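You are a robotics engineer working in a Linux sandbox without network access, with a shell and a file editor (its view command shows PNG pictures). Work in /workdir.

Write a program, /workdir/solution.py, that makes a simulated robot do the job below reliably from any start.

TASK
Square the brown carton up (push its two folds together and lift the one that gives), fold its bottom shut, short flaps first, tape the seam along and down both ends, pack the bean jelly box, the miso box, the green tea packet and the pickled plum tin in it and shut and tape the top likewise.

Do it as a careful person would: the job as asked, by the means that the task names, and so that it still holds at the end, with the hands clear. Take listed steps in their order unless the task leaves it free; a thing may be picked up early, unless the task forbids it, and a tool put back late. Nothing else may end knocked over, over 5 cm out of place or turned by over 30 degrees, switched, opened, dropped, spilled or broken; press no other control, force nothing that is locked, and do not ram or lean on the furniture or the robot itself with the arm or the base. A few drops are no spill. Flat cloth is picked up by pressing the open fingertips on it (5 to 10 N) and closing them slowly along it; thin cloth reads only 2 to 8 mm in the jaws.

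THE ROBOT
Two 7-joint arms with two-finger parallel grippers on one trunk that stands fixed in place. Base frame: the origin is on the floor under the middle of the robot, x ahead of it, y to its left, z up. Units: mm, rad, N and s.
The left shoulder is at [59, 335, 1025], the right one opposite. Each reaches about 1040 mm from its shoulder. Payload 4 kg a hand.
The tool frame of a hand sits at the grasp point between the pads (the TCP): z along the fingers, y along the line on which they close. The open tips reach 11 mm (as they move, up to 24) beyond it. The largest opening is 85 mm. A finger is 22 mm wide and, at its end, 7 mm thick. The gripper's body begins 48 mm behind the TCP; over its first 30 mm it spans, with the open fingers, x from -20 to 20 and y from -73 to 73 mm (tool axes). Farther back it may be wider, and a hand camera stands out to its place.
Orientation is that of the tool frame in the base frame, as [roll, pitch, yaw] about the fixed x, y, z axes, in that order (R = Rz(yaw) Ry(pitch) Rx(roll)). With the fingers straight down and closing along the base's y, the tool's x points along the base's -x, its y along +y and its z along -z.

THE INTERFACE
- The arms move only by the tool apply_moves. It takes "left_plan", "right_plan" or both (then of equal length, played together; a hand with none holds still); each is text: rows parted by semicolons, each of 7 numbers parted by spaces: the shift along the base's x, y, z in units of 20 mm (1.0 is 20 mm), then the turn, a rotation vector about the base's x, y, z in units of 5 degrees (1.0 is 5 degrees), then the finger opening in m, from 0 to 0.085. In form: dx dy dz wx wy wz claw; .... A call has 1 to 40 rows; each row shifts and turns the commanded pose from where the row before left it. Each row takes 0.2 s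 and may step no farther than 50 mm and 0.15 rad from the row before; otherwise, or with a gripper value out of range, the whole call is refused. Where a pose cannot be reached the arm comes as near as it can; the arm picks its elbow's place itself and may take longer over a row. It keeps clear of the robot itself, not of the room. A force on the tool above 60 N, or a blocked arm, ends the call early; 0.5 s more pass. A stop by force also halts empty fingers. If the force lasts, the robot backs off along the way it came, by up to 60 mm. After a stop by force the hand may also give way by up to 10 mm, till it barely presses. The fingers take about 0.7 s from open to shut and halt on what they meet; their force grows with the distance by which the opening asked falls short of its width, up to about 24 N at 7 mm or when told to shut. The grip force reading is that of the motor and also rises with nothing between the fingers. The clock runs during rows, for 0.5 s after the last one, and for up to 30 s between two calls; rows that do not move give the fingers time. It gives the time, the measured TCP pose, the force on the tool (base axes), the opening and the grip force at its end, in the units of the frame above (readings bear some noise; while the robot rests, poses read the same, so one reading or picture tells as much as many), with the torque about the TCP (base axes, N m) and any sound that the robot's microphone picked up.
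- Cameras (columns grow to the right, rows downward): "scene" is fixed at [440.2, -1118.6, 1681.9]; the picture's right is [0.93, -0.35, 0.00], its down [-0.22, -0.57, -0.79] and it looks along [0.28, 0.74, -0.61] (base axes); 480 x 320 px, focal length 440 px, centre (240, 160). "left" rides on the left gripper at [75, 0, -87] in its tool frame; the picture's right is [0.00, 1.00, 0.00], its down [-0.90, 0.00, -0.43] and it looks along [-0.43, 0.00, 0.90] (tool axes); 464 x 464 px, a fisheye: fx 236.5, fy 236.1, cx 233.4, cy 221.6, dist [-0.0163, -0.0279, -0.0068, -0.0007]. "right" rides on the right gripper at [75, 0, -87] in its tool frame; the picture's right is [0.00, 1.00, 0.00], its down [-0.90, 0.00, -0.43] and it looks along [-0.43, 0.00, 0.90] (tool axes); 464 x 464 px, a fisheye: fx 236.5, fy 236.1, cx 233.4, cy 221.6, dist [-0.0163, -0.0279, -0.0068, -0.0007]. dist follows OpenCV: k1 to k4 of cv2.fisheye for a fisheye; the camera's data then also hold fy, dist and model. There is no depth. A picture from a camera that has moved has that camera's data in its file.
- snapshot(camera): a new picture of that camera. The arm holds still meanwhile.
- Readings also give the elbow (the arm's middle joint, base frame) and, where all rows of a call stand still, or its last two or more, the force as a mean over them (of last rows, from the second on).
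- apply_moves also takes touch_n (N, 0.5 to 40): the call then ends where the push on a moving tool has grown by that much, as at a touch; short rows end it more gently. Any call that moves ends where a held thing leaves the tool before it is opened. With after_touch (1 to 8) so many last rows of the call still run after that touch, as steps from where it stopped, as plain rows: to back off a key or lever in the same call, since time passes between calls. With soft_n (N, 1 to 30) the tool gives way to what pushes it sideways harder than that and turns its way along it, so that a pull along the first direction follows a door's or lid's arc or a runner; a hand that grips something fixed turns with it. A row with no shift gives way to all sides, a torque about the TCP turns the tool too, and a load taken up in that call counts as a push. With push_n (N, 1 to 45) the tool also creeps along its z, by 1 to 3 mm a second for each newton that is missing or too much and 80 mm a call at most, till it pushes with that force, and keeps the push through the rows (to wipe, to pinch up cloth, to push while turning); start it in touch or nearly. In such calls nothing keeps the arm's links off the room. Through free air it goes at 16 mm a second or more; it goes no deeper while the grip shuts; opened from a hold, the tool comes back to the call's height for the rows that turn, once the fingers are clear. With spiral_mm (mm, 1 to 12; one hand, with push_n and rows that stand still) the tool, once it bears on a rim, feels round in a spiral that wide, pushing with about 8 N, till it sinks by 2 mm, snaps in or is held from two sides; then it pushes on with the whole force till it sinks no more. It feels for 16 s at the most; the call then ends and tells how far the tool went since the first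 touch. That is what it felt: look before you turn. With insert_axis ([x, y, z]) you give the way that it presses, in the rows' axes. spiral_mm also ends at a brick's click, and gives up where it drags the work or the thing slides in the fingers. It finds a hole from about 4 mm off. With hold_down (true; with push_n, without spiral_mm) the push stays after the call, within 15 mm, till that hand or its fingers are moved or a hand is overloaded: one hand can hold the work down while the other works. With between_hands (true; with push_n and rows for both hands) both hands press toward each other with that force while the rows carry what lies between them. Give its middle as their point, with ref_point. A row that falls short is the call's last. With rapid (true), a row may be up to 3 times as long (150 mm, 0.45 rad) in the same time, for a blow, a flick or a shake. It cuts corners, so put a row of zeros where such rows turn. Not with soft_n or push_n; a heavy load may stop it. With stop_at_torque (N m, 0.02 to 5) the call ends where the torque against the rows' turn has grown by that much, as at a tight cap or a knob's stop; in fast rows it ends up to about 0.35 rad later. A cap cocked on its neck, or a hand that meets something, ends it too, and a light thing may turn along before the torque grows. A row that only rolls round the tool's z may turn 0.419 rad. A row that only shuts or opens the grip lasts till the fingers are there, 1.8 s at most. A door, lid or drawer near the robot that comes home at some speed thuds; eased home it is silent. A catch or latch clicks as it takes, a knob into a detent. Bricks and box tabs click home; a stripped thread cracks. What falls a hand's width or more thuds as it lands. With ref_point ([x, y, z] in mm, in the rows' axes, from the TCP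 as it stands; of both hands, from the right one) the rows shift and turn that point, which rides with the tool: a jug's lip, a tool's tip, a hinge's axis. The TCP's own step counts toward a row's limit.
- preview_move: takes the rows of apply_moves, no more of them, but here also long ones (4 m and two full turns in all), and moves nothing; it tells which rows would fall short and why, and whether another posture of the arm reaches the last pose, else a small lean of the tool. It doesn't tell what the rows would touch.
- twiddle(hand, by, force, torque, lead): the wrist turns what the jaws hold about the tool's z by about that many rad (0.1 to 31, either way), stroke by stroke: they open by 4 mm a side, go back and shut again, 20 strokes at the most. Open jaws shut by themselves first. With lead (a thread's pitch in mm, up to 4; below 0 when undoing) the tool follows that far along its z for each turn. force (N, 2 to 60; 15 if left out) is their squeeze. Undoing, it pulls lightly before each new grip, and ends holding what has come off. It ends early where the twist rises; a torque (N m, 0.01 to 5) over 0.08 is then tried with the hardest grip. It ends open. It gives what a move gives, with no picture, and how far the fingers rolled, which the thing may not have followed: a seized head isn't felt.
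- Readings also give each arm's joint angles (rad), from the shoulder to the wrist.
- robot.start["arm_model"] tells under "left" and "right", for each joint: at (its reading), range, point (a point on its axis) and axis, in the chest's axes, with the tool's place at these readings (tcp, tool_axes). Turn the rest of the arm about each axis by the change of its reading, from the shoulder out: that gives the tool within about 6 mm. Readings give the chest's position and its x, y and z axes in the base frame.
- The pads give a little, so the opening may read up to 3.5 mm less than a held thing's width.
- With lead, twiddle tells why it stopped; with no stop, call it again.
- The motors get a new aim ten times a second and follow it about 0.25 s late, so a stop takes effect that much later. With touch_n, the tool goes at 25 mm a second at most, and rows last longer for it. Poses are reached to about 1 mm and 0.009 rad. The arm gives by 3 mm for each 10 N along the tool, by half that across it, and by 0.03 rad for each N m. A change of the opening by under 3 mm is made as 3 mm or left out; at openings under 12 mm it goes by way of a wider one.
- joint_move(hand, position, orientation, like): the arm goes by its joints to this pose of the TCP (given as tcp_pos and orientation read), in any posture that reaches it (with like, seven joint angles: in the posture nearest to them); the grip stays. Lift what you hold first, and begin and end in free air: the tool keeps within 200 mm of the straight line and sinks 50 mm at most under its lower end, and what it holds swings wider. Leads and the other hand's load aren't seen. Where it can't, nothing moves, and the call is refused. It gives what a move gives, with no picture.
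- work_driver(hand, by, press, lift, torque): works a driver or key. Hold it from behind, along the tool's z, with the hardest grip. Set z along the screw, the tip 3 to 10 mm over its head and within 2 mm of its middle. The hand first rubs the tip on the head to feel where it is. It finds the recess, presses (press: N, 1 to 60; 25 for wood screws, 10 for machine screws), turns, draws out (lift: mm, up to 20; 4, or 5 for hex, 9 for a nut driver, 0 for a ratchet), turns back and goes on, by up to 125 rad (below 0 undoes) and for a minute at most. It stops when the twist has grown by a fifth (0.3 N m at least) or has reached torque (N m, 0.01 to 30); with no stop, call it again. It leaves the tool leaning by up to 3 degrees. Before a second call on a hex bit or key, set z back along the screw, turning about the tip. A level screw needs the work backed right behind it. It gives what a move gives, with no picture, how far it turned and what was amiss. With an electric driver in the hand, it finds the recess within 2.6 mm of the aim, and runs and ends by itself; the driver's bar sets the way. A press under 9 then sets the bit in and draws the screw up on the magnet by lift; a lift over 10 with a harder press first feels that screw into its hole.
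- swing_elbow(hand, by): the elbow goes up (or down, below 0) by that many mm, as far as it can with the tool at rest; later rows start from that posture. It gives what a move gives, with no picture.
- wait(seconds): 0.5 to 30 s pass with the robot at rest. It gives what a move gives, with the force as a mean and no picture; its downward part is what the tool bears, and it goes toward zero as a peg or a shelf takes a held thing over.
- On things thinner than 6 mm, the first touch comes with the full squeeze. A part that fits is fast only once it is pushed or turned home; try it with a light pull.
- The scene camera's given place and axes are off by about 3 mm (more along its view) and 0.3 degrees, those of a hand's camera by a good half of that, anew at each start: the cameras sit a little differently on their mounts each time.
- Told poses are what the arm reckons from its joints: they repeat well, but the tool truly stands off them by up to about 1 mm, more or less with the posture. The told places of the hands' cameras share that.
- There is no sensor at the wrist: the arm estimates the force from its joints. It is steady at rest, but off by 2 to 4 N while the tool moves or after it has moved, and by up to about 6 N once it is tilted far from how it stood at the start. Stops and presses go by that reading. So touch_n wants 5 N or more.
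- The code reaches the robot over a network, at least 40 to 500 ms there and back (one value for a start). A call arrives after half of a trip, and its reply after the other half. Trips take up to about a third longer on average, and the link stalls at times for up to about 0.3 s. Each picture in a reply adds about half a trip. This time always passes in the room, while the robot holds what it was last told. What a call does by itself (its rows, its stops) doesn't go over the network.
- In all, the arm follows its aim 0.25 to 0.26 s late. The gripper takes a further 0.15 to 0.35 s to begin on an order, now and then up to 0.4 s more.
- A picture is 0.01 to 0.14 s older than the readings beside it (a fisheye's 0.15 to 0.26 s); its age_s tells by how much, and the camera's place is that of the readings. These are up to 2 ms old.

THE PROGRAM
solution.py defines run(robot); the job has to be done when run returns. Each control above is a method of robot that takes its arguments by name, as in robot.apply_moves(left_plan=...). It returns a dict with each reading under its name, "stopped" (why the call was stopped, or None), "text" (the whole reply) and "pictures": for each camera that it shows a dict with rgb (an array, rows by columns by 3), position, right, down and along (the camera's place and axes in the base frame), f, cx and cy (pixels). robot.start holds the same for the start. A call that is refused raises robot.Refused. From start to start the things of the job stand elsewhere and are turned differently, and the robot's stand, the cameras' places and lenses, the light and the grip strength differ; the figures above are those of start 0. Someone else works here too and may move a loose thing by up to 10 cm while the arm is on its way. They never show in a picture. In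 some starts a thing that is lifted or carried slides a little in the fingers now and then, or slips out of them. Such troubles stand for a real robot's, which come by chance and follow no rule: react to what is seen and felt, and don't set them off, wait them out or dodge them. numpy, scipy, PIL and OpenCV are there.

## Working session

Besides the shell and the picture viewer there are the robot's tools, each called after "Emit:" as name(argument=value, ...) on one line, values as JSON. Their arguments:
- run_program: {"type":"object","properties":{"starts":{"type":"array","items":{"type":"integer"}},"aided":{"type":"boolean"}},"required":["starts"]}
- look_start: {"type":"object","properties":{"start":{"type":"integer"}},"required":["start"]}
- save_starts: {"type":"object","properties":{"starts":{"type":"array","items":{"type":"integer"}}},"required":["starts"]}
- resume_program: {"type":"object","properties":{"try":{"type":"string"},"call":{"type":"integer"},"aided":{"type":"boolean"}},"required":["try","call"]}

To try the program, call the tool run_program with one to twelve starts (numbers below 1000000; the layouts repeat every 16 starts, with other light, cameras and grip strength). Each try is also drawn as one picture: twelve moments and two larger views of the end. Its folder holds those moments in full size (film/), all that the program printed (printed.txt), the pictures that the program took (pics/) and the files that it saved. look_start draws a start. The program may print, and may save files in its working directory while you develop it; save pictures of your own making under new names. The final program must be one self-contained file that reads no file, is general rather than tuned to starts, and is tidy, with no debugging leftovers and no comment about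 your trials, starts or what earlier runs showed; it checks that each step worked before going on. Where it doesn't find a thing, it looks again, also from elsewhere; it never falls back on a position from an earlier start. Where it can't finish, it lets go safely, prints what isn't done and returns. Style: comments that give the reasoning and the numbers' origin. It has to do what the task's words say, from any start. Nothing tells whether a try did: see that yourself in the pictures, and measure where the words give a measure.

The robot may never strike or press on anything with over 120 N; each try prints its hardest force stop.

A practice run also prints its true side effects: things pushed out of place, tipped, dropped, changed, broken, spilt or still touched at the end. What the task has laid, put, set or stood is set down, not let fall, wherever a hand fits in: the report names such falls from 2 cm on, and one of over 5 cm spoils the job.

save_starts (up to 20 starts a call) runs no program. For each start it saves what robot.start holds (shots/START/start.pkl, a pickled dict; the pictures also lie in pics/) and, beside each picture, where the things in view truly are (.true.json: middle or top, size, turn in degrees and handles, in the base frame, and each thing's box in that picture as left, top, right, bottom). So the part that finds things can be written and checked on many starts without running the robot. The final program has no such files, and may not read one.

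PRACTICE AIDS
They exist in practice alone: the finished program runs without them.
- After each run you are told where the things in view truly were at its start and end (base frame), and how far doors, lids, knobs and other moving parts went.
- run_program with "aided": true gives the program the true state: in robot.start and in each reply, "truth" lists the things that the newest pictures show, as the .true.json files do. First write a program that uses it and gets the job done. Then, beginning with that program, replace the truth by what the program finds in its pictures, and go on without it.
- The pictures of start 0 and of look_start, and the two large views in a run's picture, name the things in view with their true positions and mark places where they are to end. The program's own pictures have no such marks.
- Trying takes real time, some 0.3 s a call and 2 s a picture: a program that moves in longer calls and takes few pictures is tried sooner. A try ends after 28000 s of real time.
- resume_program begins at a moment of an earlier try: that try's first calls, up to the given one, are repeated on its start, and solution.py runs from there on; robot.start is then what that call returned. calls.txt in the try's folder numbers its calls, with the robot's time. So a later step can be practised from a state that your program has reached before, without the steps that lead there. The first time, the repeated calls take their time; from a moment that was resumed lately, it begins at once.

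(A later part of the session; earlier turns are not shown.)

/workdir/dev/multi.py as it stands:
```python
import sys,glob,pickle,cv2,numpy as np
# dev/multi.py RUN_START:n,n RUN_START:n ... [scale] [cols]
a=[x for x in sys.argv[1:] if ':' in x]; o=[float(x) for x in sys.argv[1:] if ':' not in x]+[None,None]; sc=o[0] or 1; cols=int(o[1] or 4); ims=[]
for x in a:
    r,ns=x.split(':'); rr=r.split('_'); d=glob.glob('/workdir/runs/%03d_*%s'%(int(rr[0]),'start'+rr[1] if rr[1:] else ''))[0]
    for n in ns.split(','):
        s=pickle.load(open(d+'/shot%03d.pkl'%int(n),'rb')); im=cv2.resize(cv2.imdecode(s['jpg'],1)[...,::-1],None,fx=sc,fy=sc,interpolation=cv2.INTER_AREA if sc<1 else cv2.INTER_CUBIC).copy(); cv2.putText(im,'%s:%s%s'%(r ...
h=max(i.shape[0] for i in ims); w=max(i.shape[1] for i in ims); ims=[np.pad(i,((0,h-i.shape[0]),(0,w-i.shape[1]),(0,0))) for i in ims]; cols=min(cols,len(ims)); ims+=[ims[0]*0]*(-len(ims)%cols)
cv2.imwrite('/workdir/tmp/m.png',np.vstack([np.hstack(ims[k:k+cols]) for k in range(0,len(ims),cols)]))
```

```bash
cd /workdir && f(){ awk -v a="$2" -v b="$3" '/^==/{k=$2} k>=a && k<=b' runs/065_start$1/log.txt | sed -E 's/[0-9.>-]*>[0-9.>-]*//g' | grep -v PRINT | cut -c1-${4:-150}; }; echo 410; f 410 7 7 130 | head -42 | grep -vE "^ +[0-9]+ +[0-9]+ (on|up) "; echo 406; f 406 17 17 130 | grep -vE "^ +[0-9]+ +[0-9]+ (on|up) " | head -50 | tail -42 | awk 'NR<14 || NR>20'
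```

```text
410
== 7 tape the bottom  call 111  t=386
 plan slide the tape gun =1.00 1.00 2s ['r az-117 ln37']
  115   397 hover     R e[0 1 0] F[ 1 -1 -1] g50 
  119   406 slide     R e[0 0 1] F[ 1 -2  0] g22 
 plan take the tape gun =1.00 1.00 1s ['r az-119 ln30']
  124   416 hover     R e[0 0 1] F[ 1 -2  1] g50 
   see_thing tape gun call 125 moved 1mm 0deg err [-5 -1  0] 0deg tilt 0 0.75/65/10.9
   grip call 129 place [-51.2 -18.   -3.7] slant 48 stayed False centre err [-4.  1.  0.]
 plan tape the seam =0.83  54s ['r az-145 ln56', 'l az86 ln56']
   grip call 136 place [-52.7 -18.   -0.3] slant 49 stayed True centre err [-2. -1. -3.]
  137   480           R e[ 5 -4  1] F[ 6 -4 -5] g22 heard: rip
  138   481           R e[ 5 -4  1] F[ 6 -4 -4] g22 
  139   482           R e[ 4 -4  0] F[ 5 -3 -6] g22 heard: rip
  140   484           R e[ 4 -4  0] F[ 4 -4 -4] g22 
  141   485           R e[ 5 -4  0] F[ 5 -4 -4] g22 
  142   486           R e[ 5 -4  1] F[ 6 -4 -3] g22 heard: rip
  144   494 make way  R e[ 0  1 10] F[ 2 -2  5] g22 L e[0 0 0] F[ 0 -2 -2] g0 
  145   495 brace     R e[ 0  1 10] F[ 3 -2  5] g22 L e[ 0  0 11] F[-4  0 20] g0 
  147   507 along     R e[0 1 1] F[ 2 -1 -4] g22 L e[ 0  0 11] F[-4  0 20] g0 heard: snap
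  148   509           R e[-5  2  1] F[-3  2 -2] g22 
  149   510           R e[-5  2  1] F[-3  2 -2] g22 
  150   510           R e[-4  3  1] F[-3  2 -2] g22 
  151   511           R e[-4  2  1] F[-2  2 -3] g22 
  152   512           R e[-4  3  1] F[-2  1 -2] g22 
  153   513           R e[-5  2  1] F[-3  1 -2] g22 
  154   514           R e[-4  2  1] F[-3  2 -2] g22 
  155   515           R e[-4  2  1] F[-2  2 -2] g22 
  156   516           R e[-4  2  1] F[-3  2 -2] g22 
  157   518           R e[-4  2 -1] F[-2 -1 -5] g22 
  158   518           R e[-5  3  0] F[-3  0 -4] g23 
  159   520           R e[-6  3  0] F[-3  2 -2] g23 
  160   520           R e[-7  3  1] F[-4  2 -1] g23 
  161   521           R e[-7  4  1] F[-4  3 -2] g23 
  162   522           R e[-7  4  1] F[-3  3 -2] g23 
  163   523           R e[-7  4  1] F[-4  2 -2] g23 
  164   524           R e[-7  4  1] F[-4  1 -2] g23 
  165   525           R e[-7  4  0] F[-4  1 -2] g23 
FAILED 7 tape the bottom call 165 Trouble("the tape did not stick to the carton's end") 
406
  394  1098           R e[ 3 -4  1] F[ 5 -5 -4] g22 
  395  1099           R e[ 3 -5  1] F[ 4 -5 -7] g22 heard: rip
  396  1100           R e[ 3 -4  1] F[ 4 -4 -7] g22 
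  397  1101           R e[ 2 -4  1] F[ 3 -4 -7] g22 heard: rip
  398  1102           R e[ 3 -5  2] F[ 5 -6 -6] g22 
  400  1112 make way  R e[ 2 -1  8] F[ 2 -2  6] g22 L e[0 1 0] F[0 5 1] g0 
  401  1113 brace     R e[1 0 8] F[ 3 -2  5] g22 L e[ 0  1 11] F[-3  8 14] g0 
  403  1125 along     R e[0 0 0] F[-2  0 -7] g22 L e[ 0  0 11] F[-4  7 15] g0 heard: snap
      joints of right off plan by 0.47 [1.16, 0.61, -0.24, 2.15, 1.8, 1.22, 1.55] [1.5, 0.6, 0.22, 2.16, 1.76, 0.96, 1.5]
  404  1126           R e[-3  3  0] F[-5  4 -6] g23 
  405  1127           R e[-3  3  0] F[-5  4 -6] g23 
  406  1128           R e[-3  3  1] F[-5  3 -6] g23 
  407  1129           R e[-3  3  1] F[-5  2 -8] g23 
FAILED 17 tape the top call 421 Trouble("the tape did not stick to the carton's end") 
  425  1173           R e[ 1 -1  5] F[ 2 -1  2] g22 L e[ 0 -1 11] F[-2  7 17] g64 
  426  1175           R e[-15  27  40] F[-1  2 -2] g22 stopped in row 8 (right hand): the force on the tool changed by as much as 
== 17 tape the top  call 428  t=1185 AGAIN
 plan tape the seam =1.00 1.00 6s ['r az-165 ln61', 'l az91 ln56']
   grip call 430 place [-53.3 -18.    2.4] slant 68 stayed False centre err [-4.  1. -1.]
 PLAN FAIL tape the seam ['']
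      why: 0.18 r reach cut51 ; 0.29 apart along37 [  7 -55 -63]-[136  12  83] ; 0.33 r ease down49[ 0.5  1.1 -1.   2.4  2.5  2.  
FAILED 17 tape the top call 430 NoWay('no way to tape the seam') 
== 17 tape the top  call 430  t=1192 AGAIN
 PLAN FAIL tape the seam ['']
      why: 0.18 r reach cut51 ; 0.20 apart down49 [  7 -55 -63]-[106 -52  62] ; 0.26 r ease down49[ 0.5  1.1 -1.   2.4  2.5  2.   
FAILED 17 tape the top call 430 NoWay('no way to tape the seam') 
== 17 tape the top  call 430  t=1192 AGAIN
 PLAN FAIL tape the seam ['']
      why: 0.18 r reach cut53 ; 0.20 r ease down50[ 0.5  1.1 -1.   2.4  2.5  2.   1.6] ; 0.22 apart cut51 [  7 -55 -63]-[106 -52  
FAILED 17 tape the top call 430 NoWay('no way to tape the seam') 
   grip call 432 place [-53.4 -18.    3.4] slant 68 stayed True centre err [-4.  1. -2.]
 plan put the tape gun back =1.00 1.00 1s ['r az175 ln22']
   grip call 441 place [-59.3 -18.   -0.7] slant 51 stayed False centre err [-1.  1. -2.]
 plan put the tape gun back =1.00 1.00 1s ['r az175 ln38']
   grip call 443 place [-58.3 -18.   -2.3] slant 51 stayed True centre err [-3. -0. -2.]
```

```bash
cd /workdir && python3 dev/multi.py 65_408:151,152,161,162 65_412:115,116 0.75 3 2>&1 | tail -2
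```

```text
(no output)
```

View /workdir/tmp/m.png

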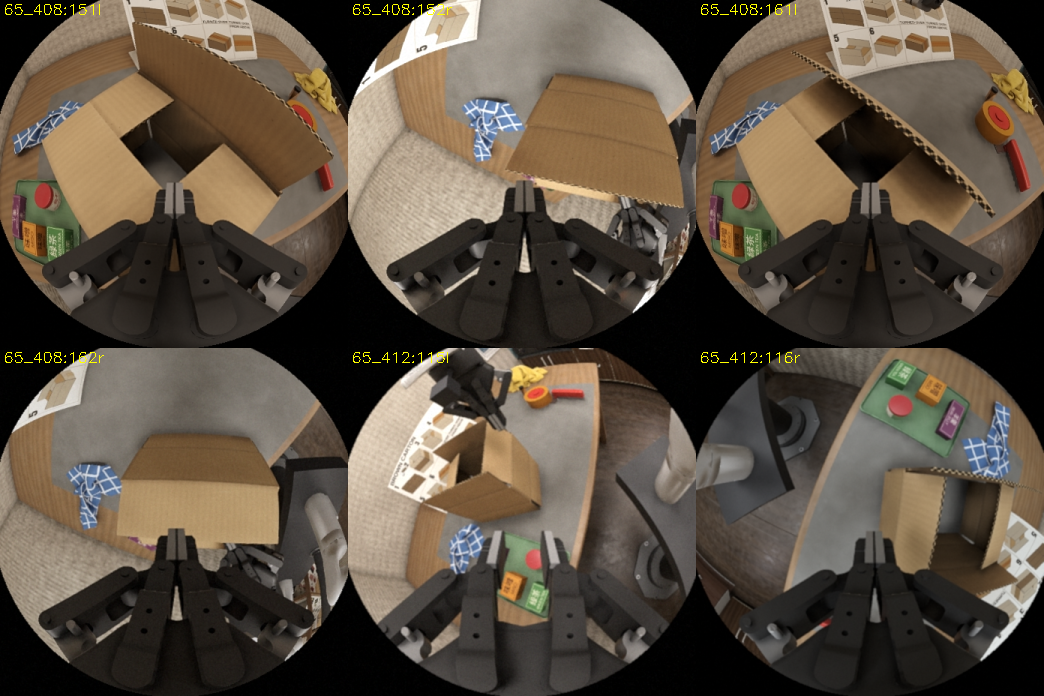

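```bash
cd /workdir; wc -l src/*.py; nproc
```

```text
   147 src/10_geometry.py
   186 src/20_body.py
   185 src/30_things.py
   238 src/40_planner.py
   153 src/50_motion.py
   254 src/60_vision.py
   454 src/70_plans.py
   694 src/80_job.py
    11 src/90_run.py
  2322 total
2
```

```bash
cd /workdir; cat src/70_plans.py
```

```text
# ---------------------------------------------------------------------------------------
# The ways of doing each step. around(carton) gives all the blocks with the carton like that.
# ---------------------------------------------------------------------------------------

CAMERA, SIGHT = np.array([75.0, 0.0, -87.0]), vec(-sind(10), 0, cosd(10))    # in the tool frame


def plan_look(plan, bot, hand, target, solids, gap, away=(380, 480), azimuth=None, lean=(20, 55)):
    """A pose from which the hand's camera sees a point, by default from the hand's own side.

    The fingers hide the picture's lower part, so the target is put 15 degrees above its middle.
    """
    if azimuth is None:
        home = bearing(bot.arms[hand].shoulder - target)
        azimuth = sorted((home, home - SIDE[hand] * 70))
    tool, away = aim(plan.some(*azimuth), plan.some(*lean), plan.some(-180, 180)), plan.some(*away)
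    plan.add("look", solids, **{hand: Pose(target - tool @ SIGHT * col(away) - tool @ CAMERA, tool, gap)})


def plan_slide(plan, hand, carton, goal, around):
    """Two open tips push the flat carton's far edge till it lies at goal.

    They straddle the line on which the table's friction acts. That passes the carton's middle
    by the square of its mean radius (120 mm), times the turn (in rad) for each mm of the way.
    """
    gap = 80
    along, _, far = carton.axes.T
    way, yaw = goal.centre - carton.centre, wrap(bearing(goal.axes[:, 2]) - bearing(far))
    mean = turn(Z, yaw / 2) @ carton.axes
    aside = 120 ** 2 * np.radians(yaw) / norm(way) + (HIGH / 2 + FLAP) * (way @ mean[:, 0]) / (way @ mean[:, 2])
    tool = turn(along, plan.some(-30, 30)) @ frame(-Z, along * col(plan.any(-1, 1)))
    pose = touch(level(carton.centre + far * (HIGH / 2 + FLAP) + along * np.clip(aside, -125, 125)), tool, gap, -far)
    pose = pose + Z * col(TABLE + 1.5 + touch(0 * Z, tool, gap, -Z).place[:, 2] - pose.place[:, 2])
    pose = pose + far * col(np.maximum(0, 9 * dot(tool[..., 2], far)))      # leaning over it, they meet its upper layer first
    plan.cost = {hand: np.abs(dot(tool[..., 2], far)) / 3}
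    plan.add("start", around(carton), **{hand: pose + far * 15 + Z * 110})
    plan.add("hover", around(carton), **{hand: pose + far * 15 + Z * 30})
    plan.add("down", around(carton), **{hand: pose + far * 15})
    for t in np.linspace(0, 1, 5):
        state = carton.turned(turn(Z, yaw * t), carton.centre + way * t)
        end = pose.carried(turn(Z, yaw * t), carton.centre, state.centre)
        plan.add("push", around(state), **{hand: end})
    plan.result = goal
    plan.add("leave", around(goal), **{hand: end + goal.axes[:, 2] * 12})
    plan.add("leave", around(goal), **{hand: end + goal.axes[:, 2] * 12 + Z * 130})


def plan_squaring(plan, carton, slide, around):
    """The left hand backs the left fold, the right hand pushes the right fold and lifts it.

    Flat, the right fold's hinge lies 5.4 mm above the left one's, and this is the push's only
    lever: so the left tips bear as low as they can, and a right tip's edge just above that hinge.
    The creases spring back by 49 degrees, so the carton is taken past square to its limit of 135.
    Meanwhile it slides to the right by slide mm, as it then leans out over the left fold.
    """
    gap = 36
    along, _, far = carton.axes.T
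    rising = lambda skew: Z * sind(skew) - along * cosd(skew)
    floor = lambda skew: carton.wall(0)[0] - along * np.interp(skew, (25, 75), (0, slide))

    def state(skew):
        return carton.but(skew=skew, centre=floor(skew) + rising(skew) * WIDE / 2)

    tilt = {h: plan.some(-58, 58) for h in HANDS}
    spot = {h: far * col(plan.some(-32, 32)) for h in HANDS}
    roll = plan.any(0, 90, 180, 270)
    left = turn(along, tilt["left"]) @ frame(-Z, along) @ turn(Z, roll)
    # The left fingers lean away from the fold as far as they can while their leading edge stays within 4 mm of the table.
    early = np.degrees(4 / np.where(roll % 180, TIP_WIDTH, 2 * TIP_THICK))
    finger, later = plan.any(-1, 1), plan.some(20, 45)
    right = turn(along, tilt["right"]) @ frame(-Z, -along * col(finger))
    plan.cost = {h: np.abs(tilt[h]) / 250 + norm(spot[h]) / 300 for h in HANDS}

    def stop(skew, press=0):
        tool = turn(far, -(early + (later - early) * np.interp(skew, (40, 60), (0, 1)))) @ left
        pose = touch(floor(skew) + along * LONG / 2 + spot["left"], tool, 0, -along)
        rise = TABLE + (0.3 if skew < 30 else 2) + touch(0 * Z, tool, 0, -Z).place[:, 2] - pose.place[:, 2]
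        face = (CARD - rise * cosd(skew)) / sind(skew) if skew > 50 else 0
        return (pose + Z * col(rise) + along * col(face)).pressing(-along * press)

    def lift(skew, press=0):
        # From 45 degrees on, the outer finger slips down the wall till the inner one bears on the top.
        tool = turn(far, np.interp(skew, (40, 45, 90, 135), (15, 45, 45, 22.5))) @ right
        point = floor(skew) - along * LONG / 2 + spot["right"]
        if skew <= 40:
            point, into = point + rising(skew) * WIDE + Z * 1.2, along
        else:
            into = along * sind(skew) + Z * cosd(skew)
            point = point + rising(skew) * (WIDE - np.interp(skew, (45, 90, 135), (10, 22.3, 18.2))) - into * CARD
        way = along if skew < 80 else -rising(skew)
        return touch(point, tool, gap, into, finger).pressing(way * press)

    flat = around(carton)
    plan.add("start", flat, left=stop(2) + along * 10 + Z * 110, right=lift(2) - along * 10 + Z * 110)
    plan.add("hover", flat, left=stop(2) + along * 10 + Z * 30, right=lift(2) - along * 10 + Z * 30)
    plan.add("down", flat, left=stop(2) + along * 10 + Z * 8, right=lift(2) - along * 10 + Z * 8)
    plan.add("low", flat, left=stop(2) + along * 10, right=lift(2) - along * 10)
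    plan.add("squeeze", flat, left=stop(2, 14), right=lift(2, 14))
    for stage, steps in (("crack", ((4, 14), (6, 14), (9, 14), (12, 14), (16, 13), (20, 12), (25, 10), (32, 8), (40, 6))),
                         ("raise", ((45, 3), (52, 2), (60, 2), (68, 2), (76, 2)))):
        for skew, press in steps:
            plan.add(stage, around(state(skew)), left=stop(skew, press), right=lift(skew, press))
    for skew, press in ((84, 3), (91, 9), (97, 15)):
        plan.add("raise", around(state(skew)), left=stop(skew), right=lift(skew, press))
    # Pressed down by its corner, the carton stays put without the left hand.
    away = stop(97).back(60) + along * 25 + Z * 30
    plan.add("let go", around(state(97)), left=away)
    plan.add("let go", around(state(97)), left=away + Z * 130)
    for skew, press in ((105, 12), (115, 8), (125, 6), (135, 6)):
        plan.add("beyond", around(state(skew)), right=lift(skew, press))
    plan.add("beyond", around(state(135)), right=lift(135).pressing(-rising(135) * 6 + rising(225) * 8))
    for skew in (135, 125, 115, 105, 95, 88):
        plan.add("back", around(state(skew)), right=lift(skew, 4))
    plan.result = state(90)
    plan.add("leave", around(plan.result), right=lift(88).back(45))
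    plan.add("leave", around(plan.result), right=lift(88).back(90) + Z * 50)


def plan_quarter_turn(plan, carton, axis, sense, driver, yaw, spot, around):
    """Both hands take the carton by two opposite walls and turn it by 90 degrees about axis.

    axis points to the left hand's wall. The driver's two open tips turn the carton; the other
    hand is just a pivot with one corner of its shut tips, so it may come from wherever it can.
    The carton is also turned about the upright by yaw, and set down at spot.
    """
    gap = 60
    half = (LONG if abs(axis @ carton.axes[:, 0]) > 0.7 else WIDE) / 2 + CARD
    spin = lambda t: turn(Z, yaw * t) @ turn(axis, 90 * sense * t)
    plan.result = carton.turned(spin(1), spot).resting()
    states = [carton.turned(spin(t), carton.centre + (plan.result.centre - carton.centre) * t).resting()
              for t in np.linspace(0, 1, 10)]
    states = [state.but(centre=state.centre + Z * 28) for state in states]

    out, slant, begin = axis * SIDE[driver], plan.some(30, 62), plan.some(-85, -5)
    radial = apply(turn(axis, sense * begin), Z)
    tool = frame(-out * col(cosd(slant)) - radial * col(sind(slant)), np.cross(out, radial) * col(plan.any(-1, 1)))
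    drive = touch(carton.centre + out * half, tool, gap, -out)
    off, follow = plan.some(-65, 65), plan.some(0, 1)
    pivot_tool = aim(bearing(-out) + off + yaw * (1 - follow) / 2, plan.some(30, 80), plan.some(-180, 180))
    plan.cost = {driver: np.abs(slant - 45) / 200, OTHER[driver]: np.abs(off) / 400}

    def hands(state, t, press=0, clear=0, lift=0):
        now = turn(Z, yaw * t) @ out
        pivot = touch(state.centre - now * half, turn(Z, yaw * t * follow) @ pivot_tool, 0, now)
        return {driver: (drive.carried(spin(t), carton.centre, state.centre) + now * clear + Z * lift).pressing(-now * press),
                OTHER[driver]: (pivot - now * clear + Z * lift).pressing(now * press)}

    plan.add("start", around(carton), **hands(carton, 0, clear=70, lift=70))
    plan.add("near", around(carton), **hands(carton, 0, clear=22))
    plan.add("take", around(carton), **hands(carton, 0, press=7))
    for state, t in zip(states, np.linspace(0, 1, 10)):
        plan.add("turn", around(state), **hands(state, t, press=7))
    plan.add("set", around(plan.result), **{h: p.pressing(p.press - Z * 3) for h, p in hands(plan.result, 1, 7).items()})
    plan.add("set", around(plan.result), **hands(plan.result, 1, clear=12))
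    plan.add("leave", around(plan.result), **hands(plan.result, 1, clear=70, lift=90))


def over_edge(out, tilt, lean, roll):
    """Tool axes that tilt outward over a flap and lean along it; at whole quarters of roll, an edge of the tips lies across its edge."""
    return turn(np.cross(Z, out), tilt) @ turn(out, lean) @ frame(-Z, out) @ turn(Z, roll)


def plan_drag(plan, walls, carton, goal, around):
    """A hand pinches the upright flap of its wall and draws the standing carton to goal.

    Open at both ends, the carton settles some degrees askew and would wedge the short flaps. Two
    hands on opposite flaps set it square on the way, as the table's friction will then keep it.
    """
    yaw = wrap(bearing(goal.axes[:, 0]) - bearing(carton.axes[:, 0]))
    choices = {h: (plan.some(-55, 55), plan.some(-0.6, 0.6) * carton.wall(i)[2], plan.any(0, 180)) for h, i in walls.items()}
    plan.cost = {h: np.abs(lean) / 250 + np.abs(shift) / 400 for h, (lean, shift, _) in choices.items()}

    def add(stage, t, back=0, rise=0, press=0):
        state = carton.turned(turn(Z, yaw * t), carton.centre + (goal.centre - carton.centre) * t)
        state, poses = state.but(skew=carton.skew + (goal.skew - carton.skew) * t), {}
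        for hand, (lean, shift, roll) in choices.items():
            out = state.wall(walls[hand])[1]
            # The pads' middle is 4 mm below the flap's edge.
            tool, point = over_edge(out, 0, lean, roll), state.on_flap(walls[hand], FLAP - 4, np.cross(Z, out) * col(shift))[0]
            poses[hand] = Pose(point - out * CARD / 2 + Z * rise, tool, 26, Z * press).back(6 + back)
        plan.add(stage, around(state), **poses)

    add("start", 0, 30, 40)
    add("near", 0)
    for t in np.linspace(0, 1, 7):
        add("drag", t, press=3)
    add("set", 1)
    add("leave", 1, 30, 50)
    plan.result = goal


def on_edge(carton, wall, angle, shift, tilt, tool):
    """The end of shut fingers, which tilt outward, leads an upper flap over by its edge.

    A fresh crease (0.27 N m short, 0.62 N m long) is far stiffer than the carton (1 N) is heavy,
    so a push on the flap's face would shove the carton away. Bearing down on the edge keeps
    the force steep enough for the table's friction (0.45) to hold.
    """
    carton = carton.folded(wall, angle)
    out, tip = carton.wall(wall)[1], carton.flap(wall)[1]
    point, into = carton.on_flap(wall, FLAP - 1, shift)
    pose = touch(point, tool, 0, -Z * col(cosd(tilt)) - out * col(sind(tilt)))
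    # Once the flap lies flatter than the fingers' end, their outer corner bears on its face.
    sunk = dot(pose.place - touch(point, tool, 0, into).place, into) * (angle + tilt > 90)
    return (pose - into * col(sunk)).pressing(into * min(angle / 6, 2) - tip * np.interp(angle, (25, 50, 76), (9, 4, 0)))


def plan_crease(plan, hand, carton, wall, deepest, around):
    """A hand folds a short flap into the carton and lets it go; it springs back to 0.58 of that angle.

    The fingers never leave their place on the edge: sliding, they would drag the carton along.
    """
    out, begin = carton.wall(wall)[1], max(carton.flaps[1, wall] - 4, 0)
    tilt, lean, roll = plan.some(-2, 28), plan.some(-50, 50), plan.any(0, 90, 180, 270)
    shift, later = plan.some(-45, 45), (plan.some(-30, 20), plan.some(-30, 30))
    plan.cost = {hand: np.abs(tilt - 12) / 200 + np.abs(lean) / 400 + np.abs(shift) / 300 + (roll % 180 == 0) / 10 + norm(vec(*later)) / 300}

    def push(angle):
        late = np.interp(angle, (50, 95), (0, 1))
        tool = over_edge(out, tilt + later[0] * late, lean + later[1] * late, roll)
        return on_edge(carton, wall, angle, np.cross(Z, out) * col(shift), tilt + later[0] * late, tool)

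    plan.add("start", around(carton), **{hand: push(begin).pressing(0 * Z).back(15) + Z * 18})
    plan.add("near", around(carton), **{hand: push(begin).pressing(0 * Z) + Z * 10})
    for angle in (*np.arange(begin, deepest - 3, 12.5), deepest):
        plan.add("fold", around(carton.folded(wall, angle)), **{hand: push(angle)})
    plan.result = carton.folded(wall, 0.58 * deepest)
    free = push(80).pressing(0 * Z)
    for pose in (push(min(deepest, 98)).pressing(0 * Z), free, free + Z * 45):
        plan.add("leave", around(carton.folded(wall, deepest)), **{hand: pose})
    plan.add("leave", around(plan.result), **{hand: free.back(20) + Z * 70})


def plan_span(plan, hand, carton, wall, around, waiting):
    """Open fingers press both short flaps down, beside the seam; left half open, these would jam the long flaps.

    The fingers span 100 mm, the flaps' tips as they stand nearly as much. So the tilted hand first
    takes the wall's flap down to 80 degrees, where its tip is nearest to the other's, and then catches that.
    The other hand is in the pose waiting meanwhile.
    """
    other, out, own = (wall + 2) % 4, carton.wall(wall)[1], carton.axes[:, 1] * SIDE[hand]
    aside, lean, roll = plan.some(20, 46), plan.some(-12, 20), plan.any(0, 180)
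    plan.cost[hand] = np.abs(lean - 6) / 300 + np.abs(aside - 36) / 200

    def add(stage, state, rises=(0, 0), shift=0, press=0):
        one, two = (state.on_flap(i, FLAP, own * col(aside))[0] + Z * rise for i, rise in zip((wall, other), rises))
        tilt = np.degrees(np.arctan2((two - one)[0, 2], (one - two)[0] @ out))
        tool = over_edge(out, tilt, lean * (np.cross(out, Z) @ own), roll)
        pose = touch((one + two) / 2 + out * shift, tool, 85, -Z * cosd(tilt) - out * sind(tilt))
        plan.add(stage, around(state), **{hand: pose.pressing(-Z * press), OTHER[hand]: waiting})

    tipped = carton.folded(wall, max(80, carton.flaps[1, wall]))
    add("start", carton, (44, 60), 7)
    add("over", carton, (6, 28), 7)
    add("catch", tipped, (0, 10))
    add("catch", tipped.folded(other, tipped.flaps[1, wall]), press=2)
    add("span", carton.folded([wall, other], SPANNED), press=4)


SPANNED = 94.0  # the angle to which the short flaps are pressed
HOLD = 15.0     # aimed this far below the top, a hand presses with about 20 N; the four flaps push back with 14


def plan_long_flap(plan, hand, carton, around, short=None, later=None):
    """A hand folds the long flap on its side and presses it down.

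    For the first long flap the other hand spans the short ones, beginning with the wall short, and then withdraws.
    The left hand will then spread its fingers aslant over the seam to hold both flaps, near the
    end where the tape arrives last: so it turns their line level and 35 degrees or more off the seam.
    later is the other arm's balls by then, if it has no part in this plan.
    """
    wall, other = 1 + SIDE[hand], OTHER[hand]
    along, across, _ = carton.axes.T
    out = across * SIDE[hand]
    tilt, lean, roll = plan.some(16, 30), plan.some(-58, 58), plan.any(0, 90, 180, 270)
    tool, more = over_edge(out, tilt, lean, roll), plan.some(0, 35)
    shift = along * col(plan.some(-42, -10) if hand == "left" else plan.some(22 if short else -25, 70))
    radius = plan.some(38, 56)
    plan.cost = {hand: (roll % 180 == 0) / 20 + more / 500 + (56 - radius) / 200}

    def push(angle):
        if angle <= 50:
            return on_edge(carton, wall, angle, shift, tilt, tool)
        # From here on the fingers slide down the face, away from the seam; the other hand keeps the carton in place.
        late = (angle - 50) / 40
        point, into = carton.folded(wall, angle).on_flap(wall, FLAP + (radius - FLAP) * late, shift)
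        return touch(point, turn(np.cross(Z, out), more * late) @ tool, 0, into).pressing(into * 3)

    begin = push(max(carton.flaps[1, wall] - 4, 0)).pressing(0 * Z)
    if short:
        plan_span(plan, other, carton, short, around, begin + Z * 35 + out * 45)
        carton, spanning = carton.folded([1, 3], SPANNED), plan.ways[other][-1].pressing(0 * Z)
    else:
        plan.add("start", around(carton), **{hand: begin + Z * 35 + out * 20})
    plan.add("near", around(carton), **{hand: begin + Z * 8})
    for angle in (0, 12, 25, 38, 50, 63, 76, 90):
        plan.result = carton.folded(wall, angle)
        if angle > carton.flaps[1, wall] - 8:
            plan.add("fold", around(plan.result), **{hand: push(angle)})
    plan.add("press", around(plan.result), **{hand: push(90).pressing(-Z * HOLD)})
    if short:
        plan.add("withdraw", around(plan.result), **{other: spanning.back(110)})
        plan.add("withdraw", around(plan.result), **{other: spanning.back(110) + heading(bearing(-out) + plan.some(-90, 90)) * 70})
    shut = around(carton.folded([0, 2], 90))
    if hand == "right":
        plan.other[len(plan.stages)] = later
        plan.add("wait", shut, right=push(90))
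        plan.add("leave", shut, right=push(90) + Z * 20)
        plan.add("leave", shut, right=push(90).back(110) + Z * 70)
        return
    finger, point = plan.any(-1, 1), plan.result.on_flap(wall, radius, shift)[0]
    least = np.degrees(np.arcsin((WIDE / 2 - radius + 18) / (62 + TIP_THICK)))
    level_tool = aim(bearing(out) + least + (66 - least) * plan.some(0, 1), plan.some(28, 70), 90 - 90 * finger)
    plan.cost["left"] = plan.cost["left"] + norm(rotvec(level_tool @ flip(push(90).tool))) / 10
    turning = between((point, push(90).tool), (point, level_tool), 1, 1)[1]
    for t in np.linspace(0, 1, 7):
        plan.add("turn", around(plan.result), left=touch(point, turning(t)[1], 0, -Z).pressing(-Z * 9))
    # The finger that is farther from the seam stays where it is, the other one goes over.
    plan.other[len(plan.stages)] = later
    for gap in (0, 15, 30, 45, 62):
        plan.add("spread", shut, left=touch(point, level_tool, gap, -Z, -finger))
    plan.add("hold", shut, left=touch(point, level_tool, 62, -Z, -finger).pressing(-Z * HOLD))


def gun_grip(slant=60, spot=-48):
    """The tool's place and axes in the gun's frame, the fingers slant degrees off the handle.

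    The pads resist only 0.28 N m about their closing line, so to carry the gun they hold the handle near the roll.
    """
    return vec(spot, HANDLE_Y, 0), frame(vec(cosd(slant), 0, -sind(slant)), -Y)


def at_gun(gun, grip, gap):
    return Pose(gun.centre + apply(gun.axes, grip[0]), gun.axes @ grip[1], gap)


def plan_gun(plan, gun, grip, solids, gap=50):
    """Down to the gun as it lies and up with it; or, backward, putting it down."""
    pose, rearward = at_gun(gun, grip, gap), plan.some(0, 60)
    plan.cost = {"right": rearward / 300}
    high = pose + Z * col(plan.some(120, 160)) - gun.axes[:, 0] * col(rearward)
    plan.add("start", solids, right=high)
    plan.add("hover", solids, right=pose.back(30) + Z * 35)
    plan.add("on", solids, right=pose)
    plan.add("up", solids, right=pose + Z * 25)
    plan.add("up", solids, right=high)


def plan_gun_slide(plan, gun, goal, solids):
    """The right hand, held flat for reach, takes the gun by its handle's end and slides it to goal."""
    grip = gun_grip(plan.some(28, 60), plan.some(-135, -100))
    before, after = (np.vstack([solids, thing.solids()]) for thing in (gun, goal))
    plan.add("start", before, right=at_gun(gun, grip, 50).back(50) + Z * 75)
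    plan.add("hover", before, right=at_gun(gun, grip, 50).back(30) + Z * 35)
    plan.add("on", before, right=at_gun(gun, grip, 50))
    plan.add("slide", solids, right=at_gun(goal, grip, 50))
    plan.add("leave", after, right=at_gun(goal, grip, 50).back(30) + Z * 15)
    plan.add("leave", after, right=at_gun(goal, grip, 50).back(50) + Z * 75)
    plan.result = goal


TAB = 46.0      # how far the tape runs down each end: nearly half its height


def plan_tape(plan, carton, grip, holding, solids):
    """The roller goes up the far end, along the seam and down the near end, where the blade cuts.

    The handle leans toward the way of travel. On the near end the blade meets the card when that
    lean is 42 degrees: so the gun comes down at well over that, and is then tipped to cut.
    The left hand, holding, keeps both flaps down till 80 mm of tape do so; then it makes way
    and presses beside the seam, which keeps the carton from sliding.
    """
    plan.busy, plan.through = ("left",), ("right",)
    far, end = carton.axes[:, 0], LONG / 2 + CARD
    top = carton.centre + Z * (HIGH / 2 + CARD)
    first, middle, last = plan.some(-25, 8), plan.some(0, 40), plan.some(54, 59)
    plan.cost = {"right": np.abs(first + 8) / 200}

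    point, into = carton.on_flap(2, plan.some(14, 24), far * col(plan.some(-45, 45)))
    brace = touch(point, turn(far, plan.some(-25, 0)) @ turn(Z, plan.some(-50, 8)) @ holding.tool, 0, into)

    def add(stage, point, normal, lean, press=0.0, off=0.0, **left):
        nose = -Z * col(cosd(lean)) + far * col(sind(lean))
        side = far * col(cosd(lean)) + Z * col(sind(lean))
        axes = np.stack([nose, side, np.cross(nose, side)], -1)
        out = Z * cosd(normal) + far * sind(normal)
        place = top + point + out * (ROLLER_RADIUS + off) + axes @ (grip[0] - ROLLER)
        plan.add(stage, solids[:1] if "cut" in stage else solids, right=Pose(place, axes @ grip[1], 0, -out * press), **left)

    add("start", far * end - Z * TAB, 90, first, off=26, left=holding.pressing(-Z * HOLD))
    for depth in (TAB, *np.linspace(TAB, 8, 5)):
        add("up", far * end - Z * depth, 90, first, 12)
    # Round an edge the push eases off: else the roller hangs on it, and the gun is prised out of line.
    for normal, press, t in ((75, 8, 0), (45, 2, 0.08), (15, 5, 0.16)):
        add("on", far * end, normal, first + (middle - first) * t, press)
    for way, t in ((8, 0.25), (25, 0.45), (45, 0.65), (65, 0.85), (85, 1)):
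        add("on", far * (end - way), 0, first + (middle - first) * t, 10)
    plan.add("make way", solids, left=holding + Z * 16)
    plan.add("make way", solids, left=brace + Z * 16)
    plan.add("brace", solids, left=brace.pressing(-Z * HOLD))
    for t in np.linspace(0, 1, 7):
        add("along", far * (end - 85 - 110 * t), 0, middle + (last - middle) * t, 10)
    add("along", -far * end, 0, last, 8)
    add("along", -far * end, -25, last, 3)
    add("along", -far * end, -60, last)
    add("along", -far * end - Z * 10, -90, last)     # below the short flap's crease, which forms a ledge
    for depth in (12, *np.linspace(12, TAB - 2, 8)):
        add("down", -far * end - Z * depth, -90, last, 12)
    add("cut", -far * end - Z * (TAB - 2), -90, 40, 11)
    add("cut again", -far * end - Z * (TAB - 2), -90, 33, 13)
    add("leave", -far * end - Z * TAB, -90, 40, off=12)
    add("leave", -far * end + Z * 20, -90, 32, off=55)
    plan.add("let go", solids, left=brace + Z * 25)
    plan.add("let go", solids, left=brace.back(70) + Z * 70)


def plan_pack(plan, hand, thing, carton, foot, solids_at_tray, solids):
    """A hand takes a thing by its long sides and stands it in the carton with the middle of its foot at foot."""
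    size, lengthwise = thing.outline()
    round_ = thing.name == TIN and abs(thing.axes[2, 2]) > 0.7
    along, across, _ = carton.axes.T
    gap = size[1] + 18
    lean = plan.some(-16, 32)
    # In the thing's frame: the hand leans along its length, farther if the camera is on the upper side.
    tool = aim(180, lean)
    tips = vec(plan.some(-10, 10) * (thing.name != TIN), 0, size[2] / 2 - min(22, size[2] - 11))
    local = Pose(tips - tool[..., 2] * tip_reach(size[1]), tool, gap)
    yaw = lengthwise + (plan.some(-180, 180) if round_ else plan.any(0, 180))
    take = local.carried(turn(Z, yaw), 0 * Z, thing.centre)
    final = bearing(along) + plan.any(0, 180) + plan.some(-4, 4)
    centre = foot + Z * size[2] / 2
    put = local.carried(turn(Z, final), 0 * Z, centre)
    plan.cost = {hand: np.abs(lean) / 200 + np.abs(tips[:, 0]) / 100 + np.abs(wrap(final - bearing(along), 180)) / 60}

    over = carton.centre[2] + HIGH / 2 + FLAP + size[2] / 2 + 22
    start, end = level(thing.centre, over), level(centre, over)
    swing = wrap(final - yaw) + 360 * plan.any(0, 0, 0, -1, 1)
    swing = np.where(np.abs(swing) > 250, wrap(swing), swing)
    tilt = turn(np.cross(Z, heading(plan.some(0, 360))), plan.some(0, 16))  # aloft it may tilt, for reach
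    plan.add("start", solids_at_tray, **{hand: take + Z * 110})
    plan.add("hover", solids_at_tray, **{hand: take + Z * 48})
    plan.add("near", solids_at_tray, **{hand: take})
    plan.add("lift", solids_at_tray, **{hand: take + Z * 45})
    for t in np.linspace(0, 1, 5):
        aloft = local.carried(tilt @ turn(Z, yaw + swing * t), 0 * Z, start + (end - start) * t)
        plan.add("carry", solids, **{hand: aloft.opened(size[1])})
    plan.add("in", solids, **{hand: put.opened(size[1]) + Z * (over - centre[2] - 55)})
    plan.add("in", solids, **{hand: put.opened(size[1]) + Z * 45})
    plan.add("down", solids, **{hand: put.opened(size[1] + 9)})
    plan.add("leave", solids, **{hand: put.opened(size[1] + 9) + Z * (over - centre[2] - 55)})
    plan.add("leave", solids, **{hand: aloft.opened(size[1] + 9)})
    plan.result = thing.turned(turn(Z, bearing(along) - lengthwise), centre)
```

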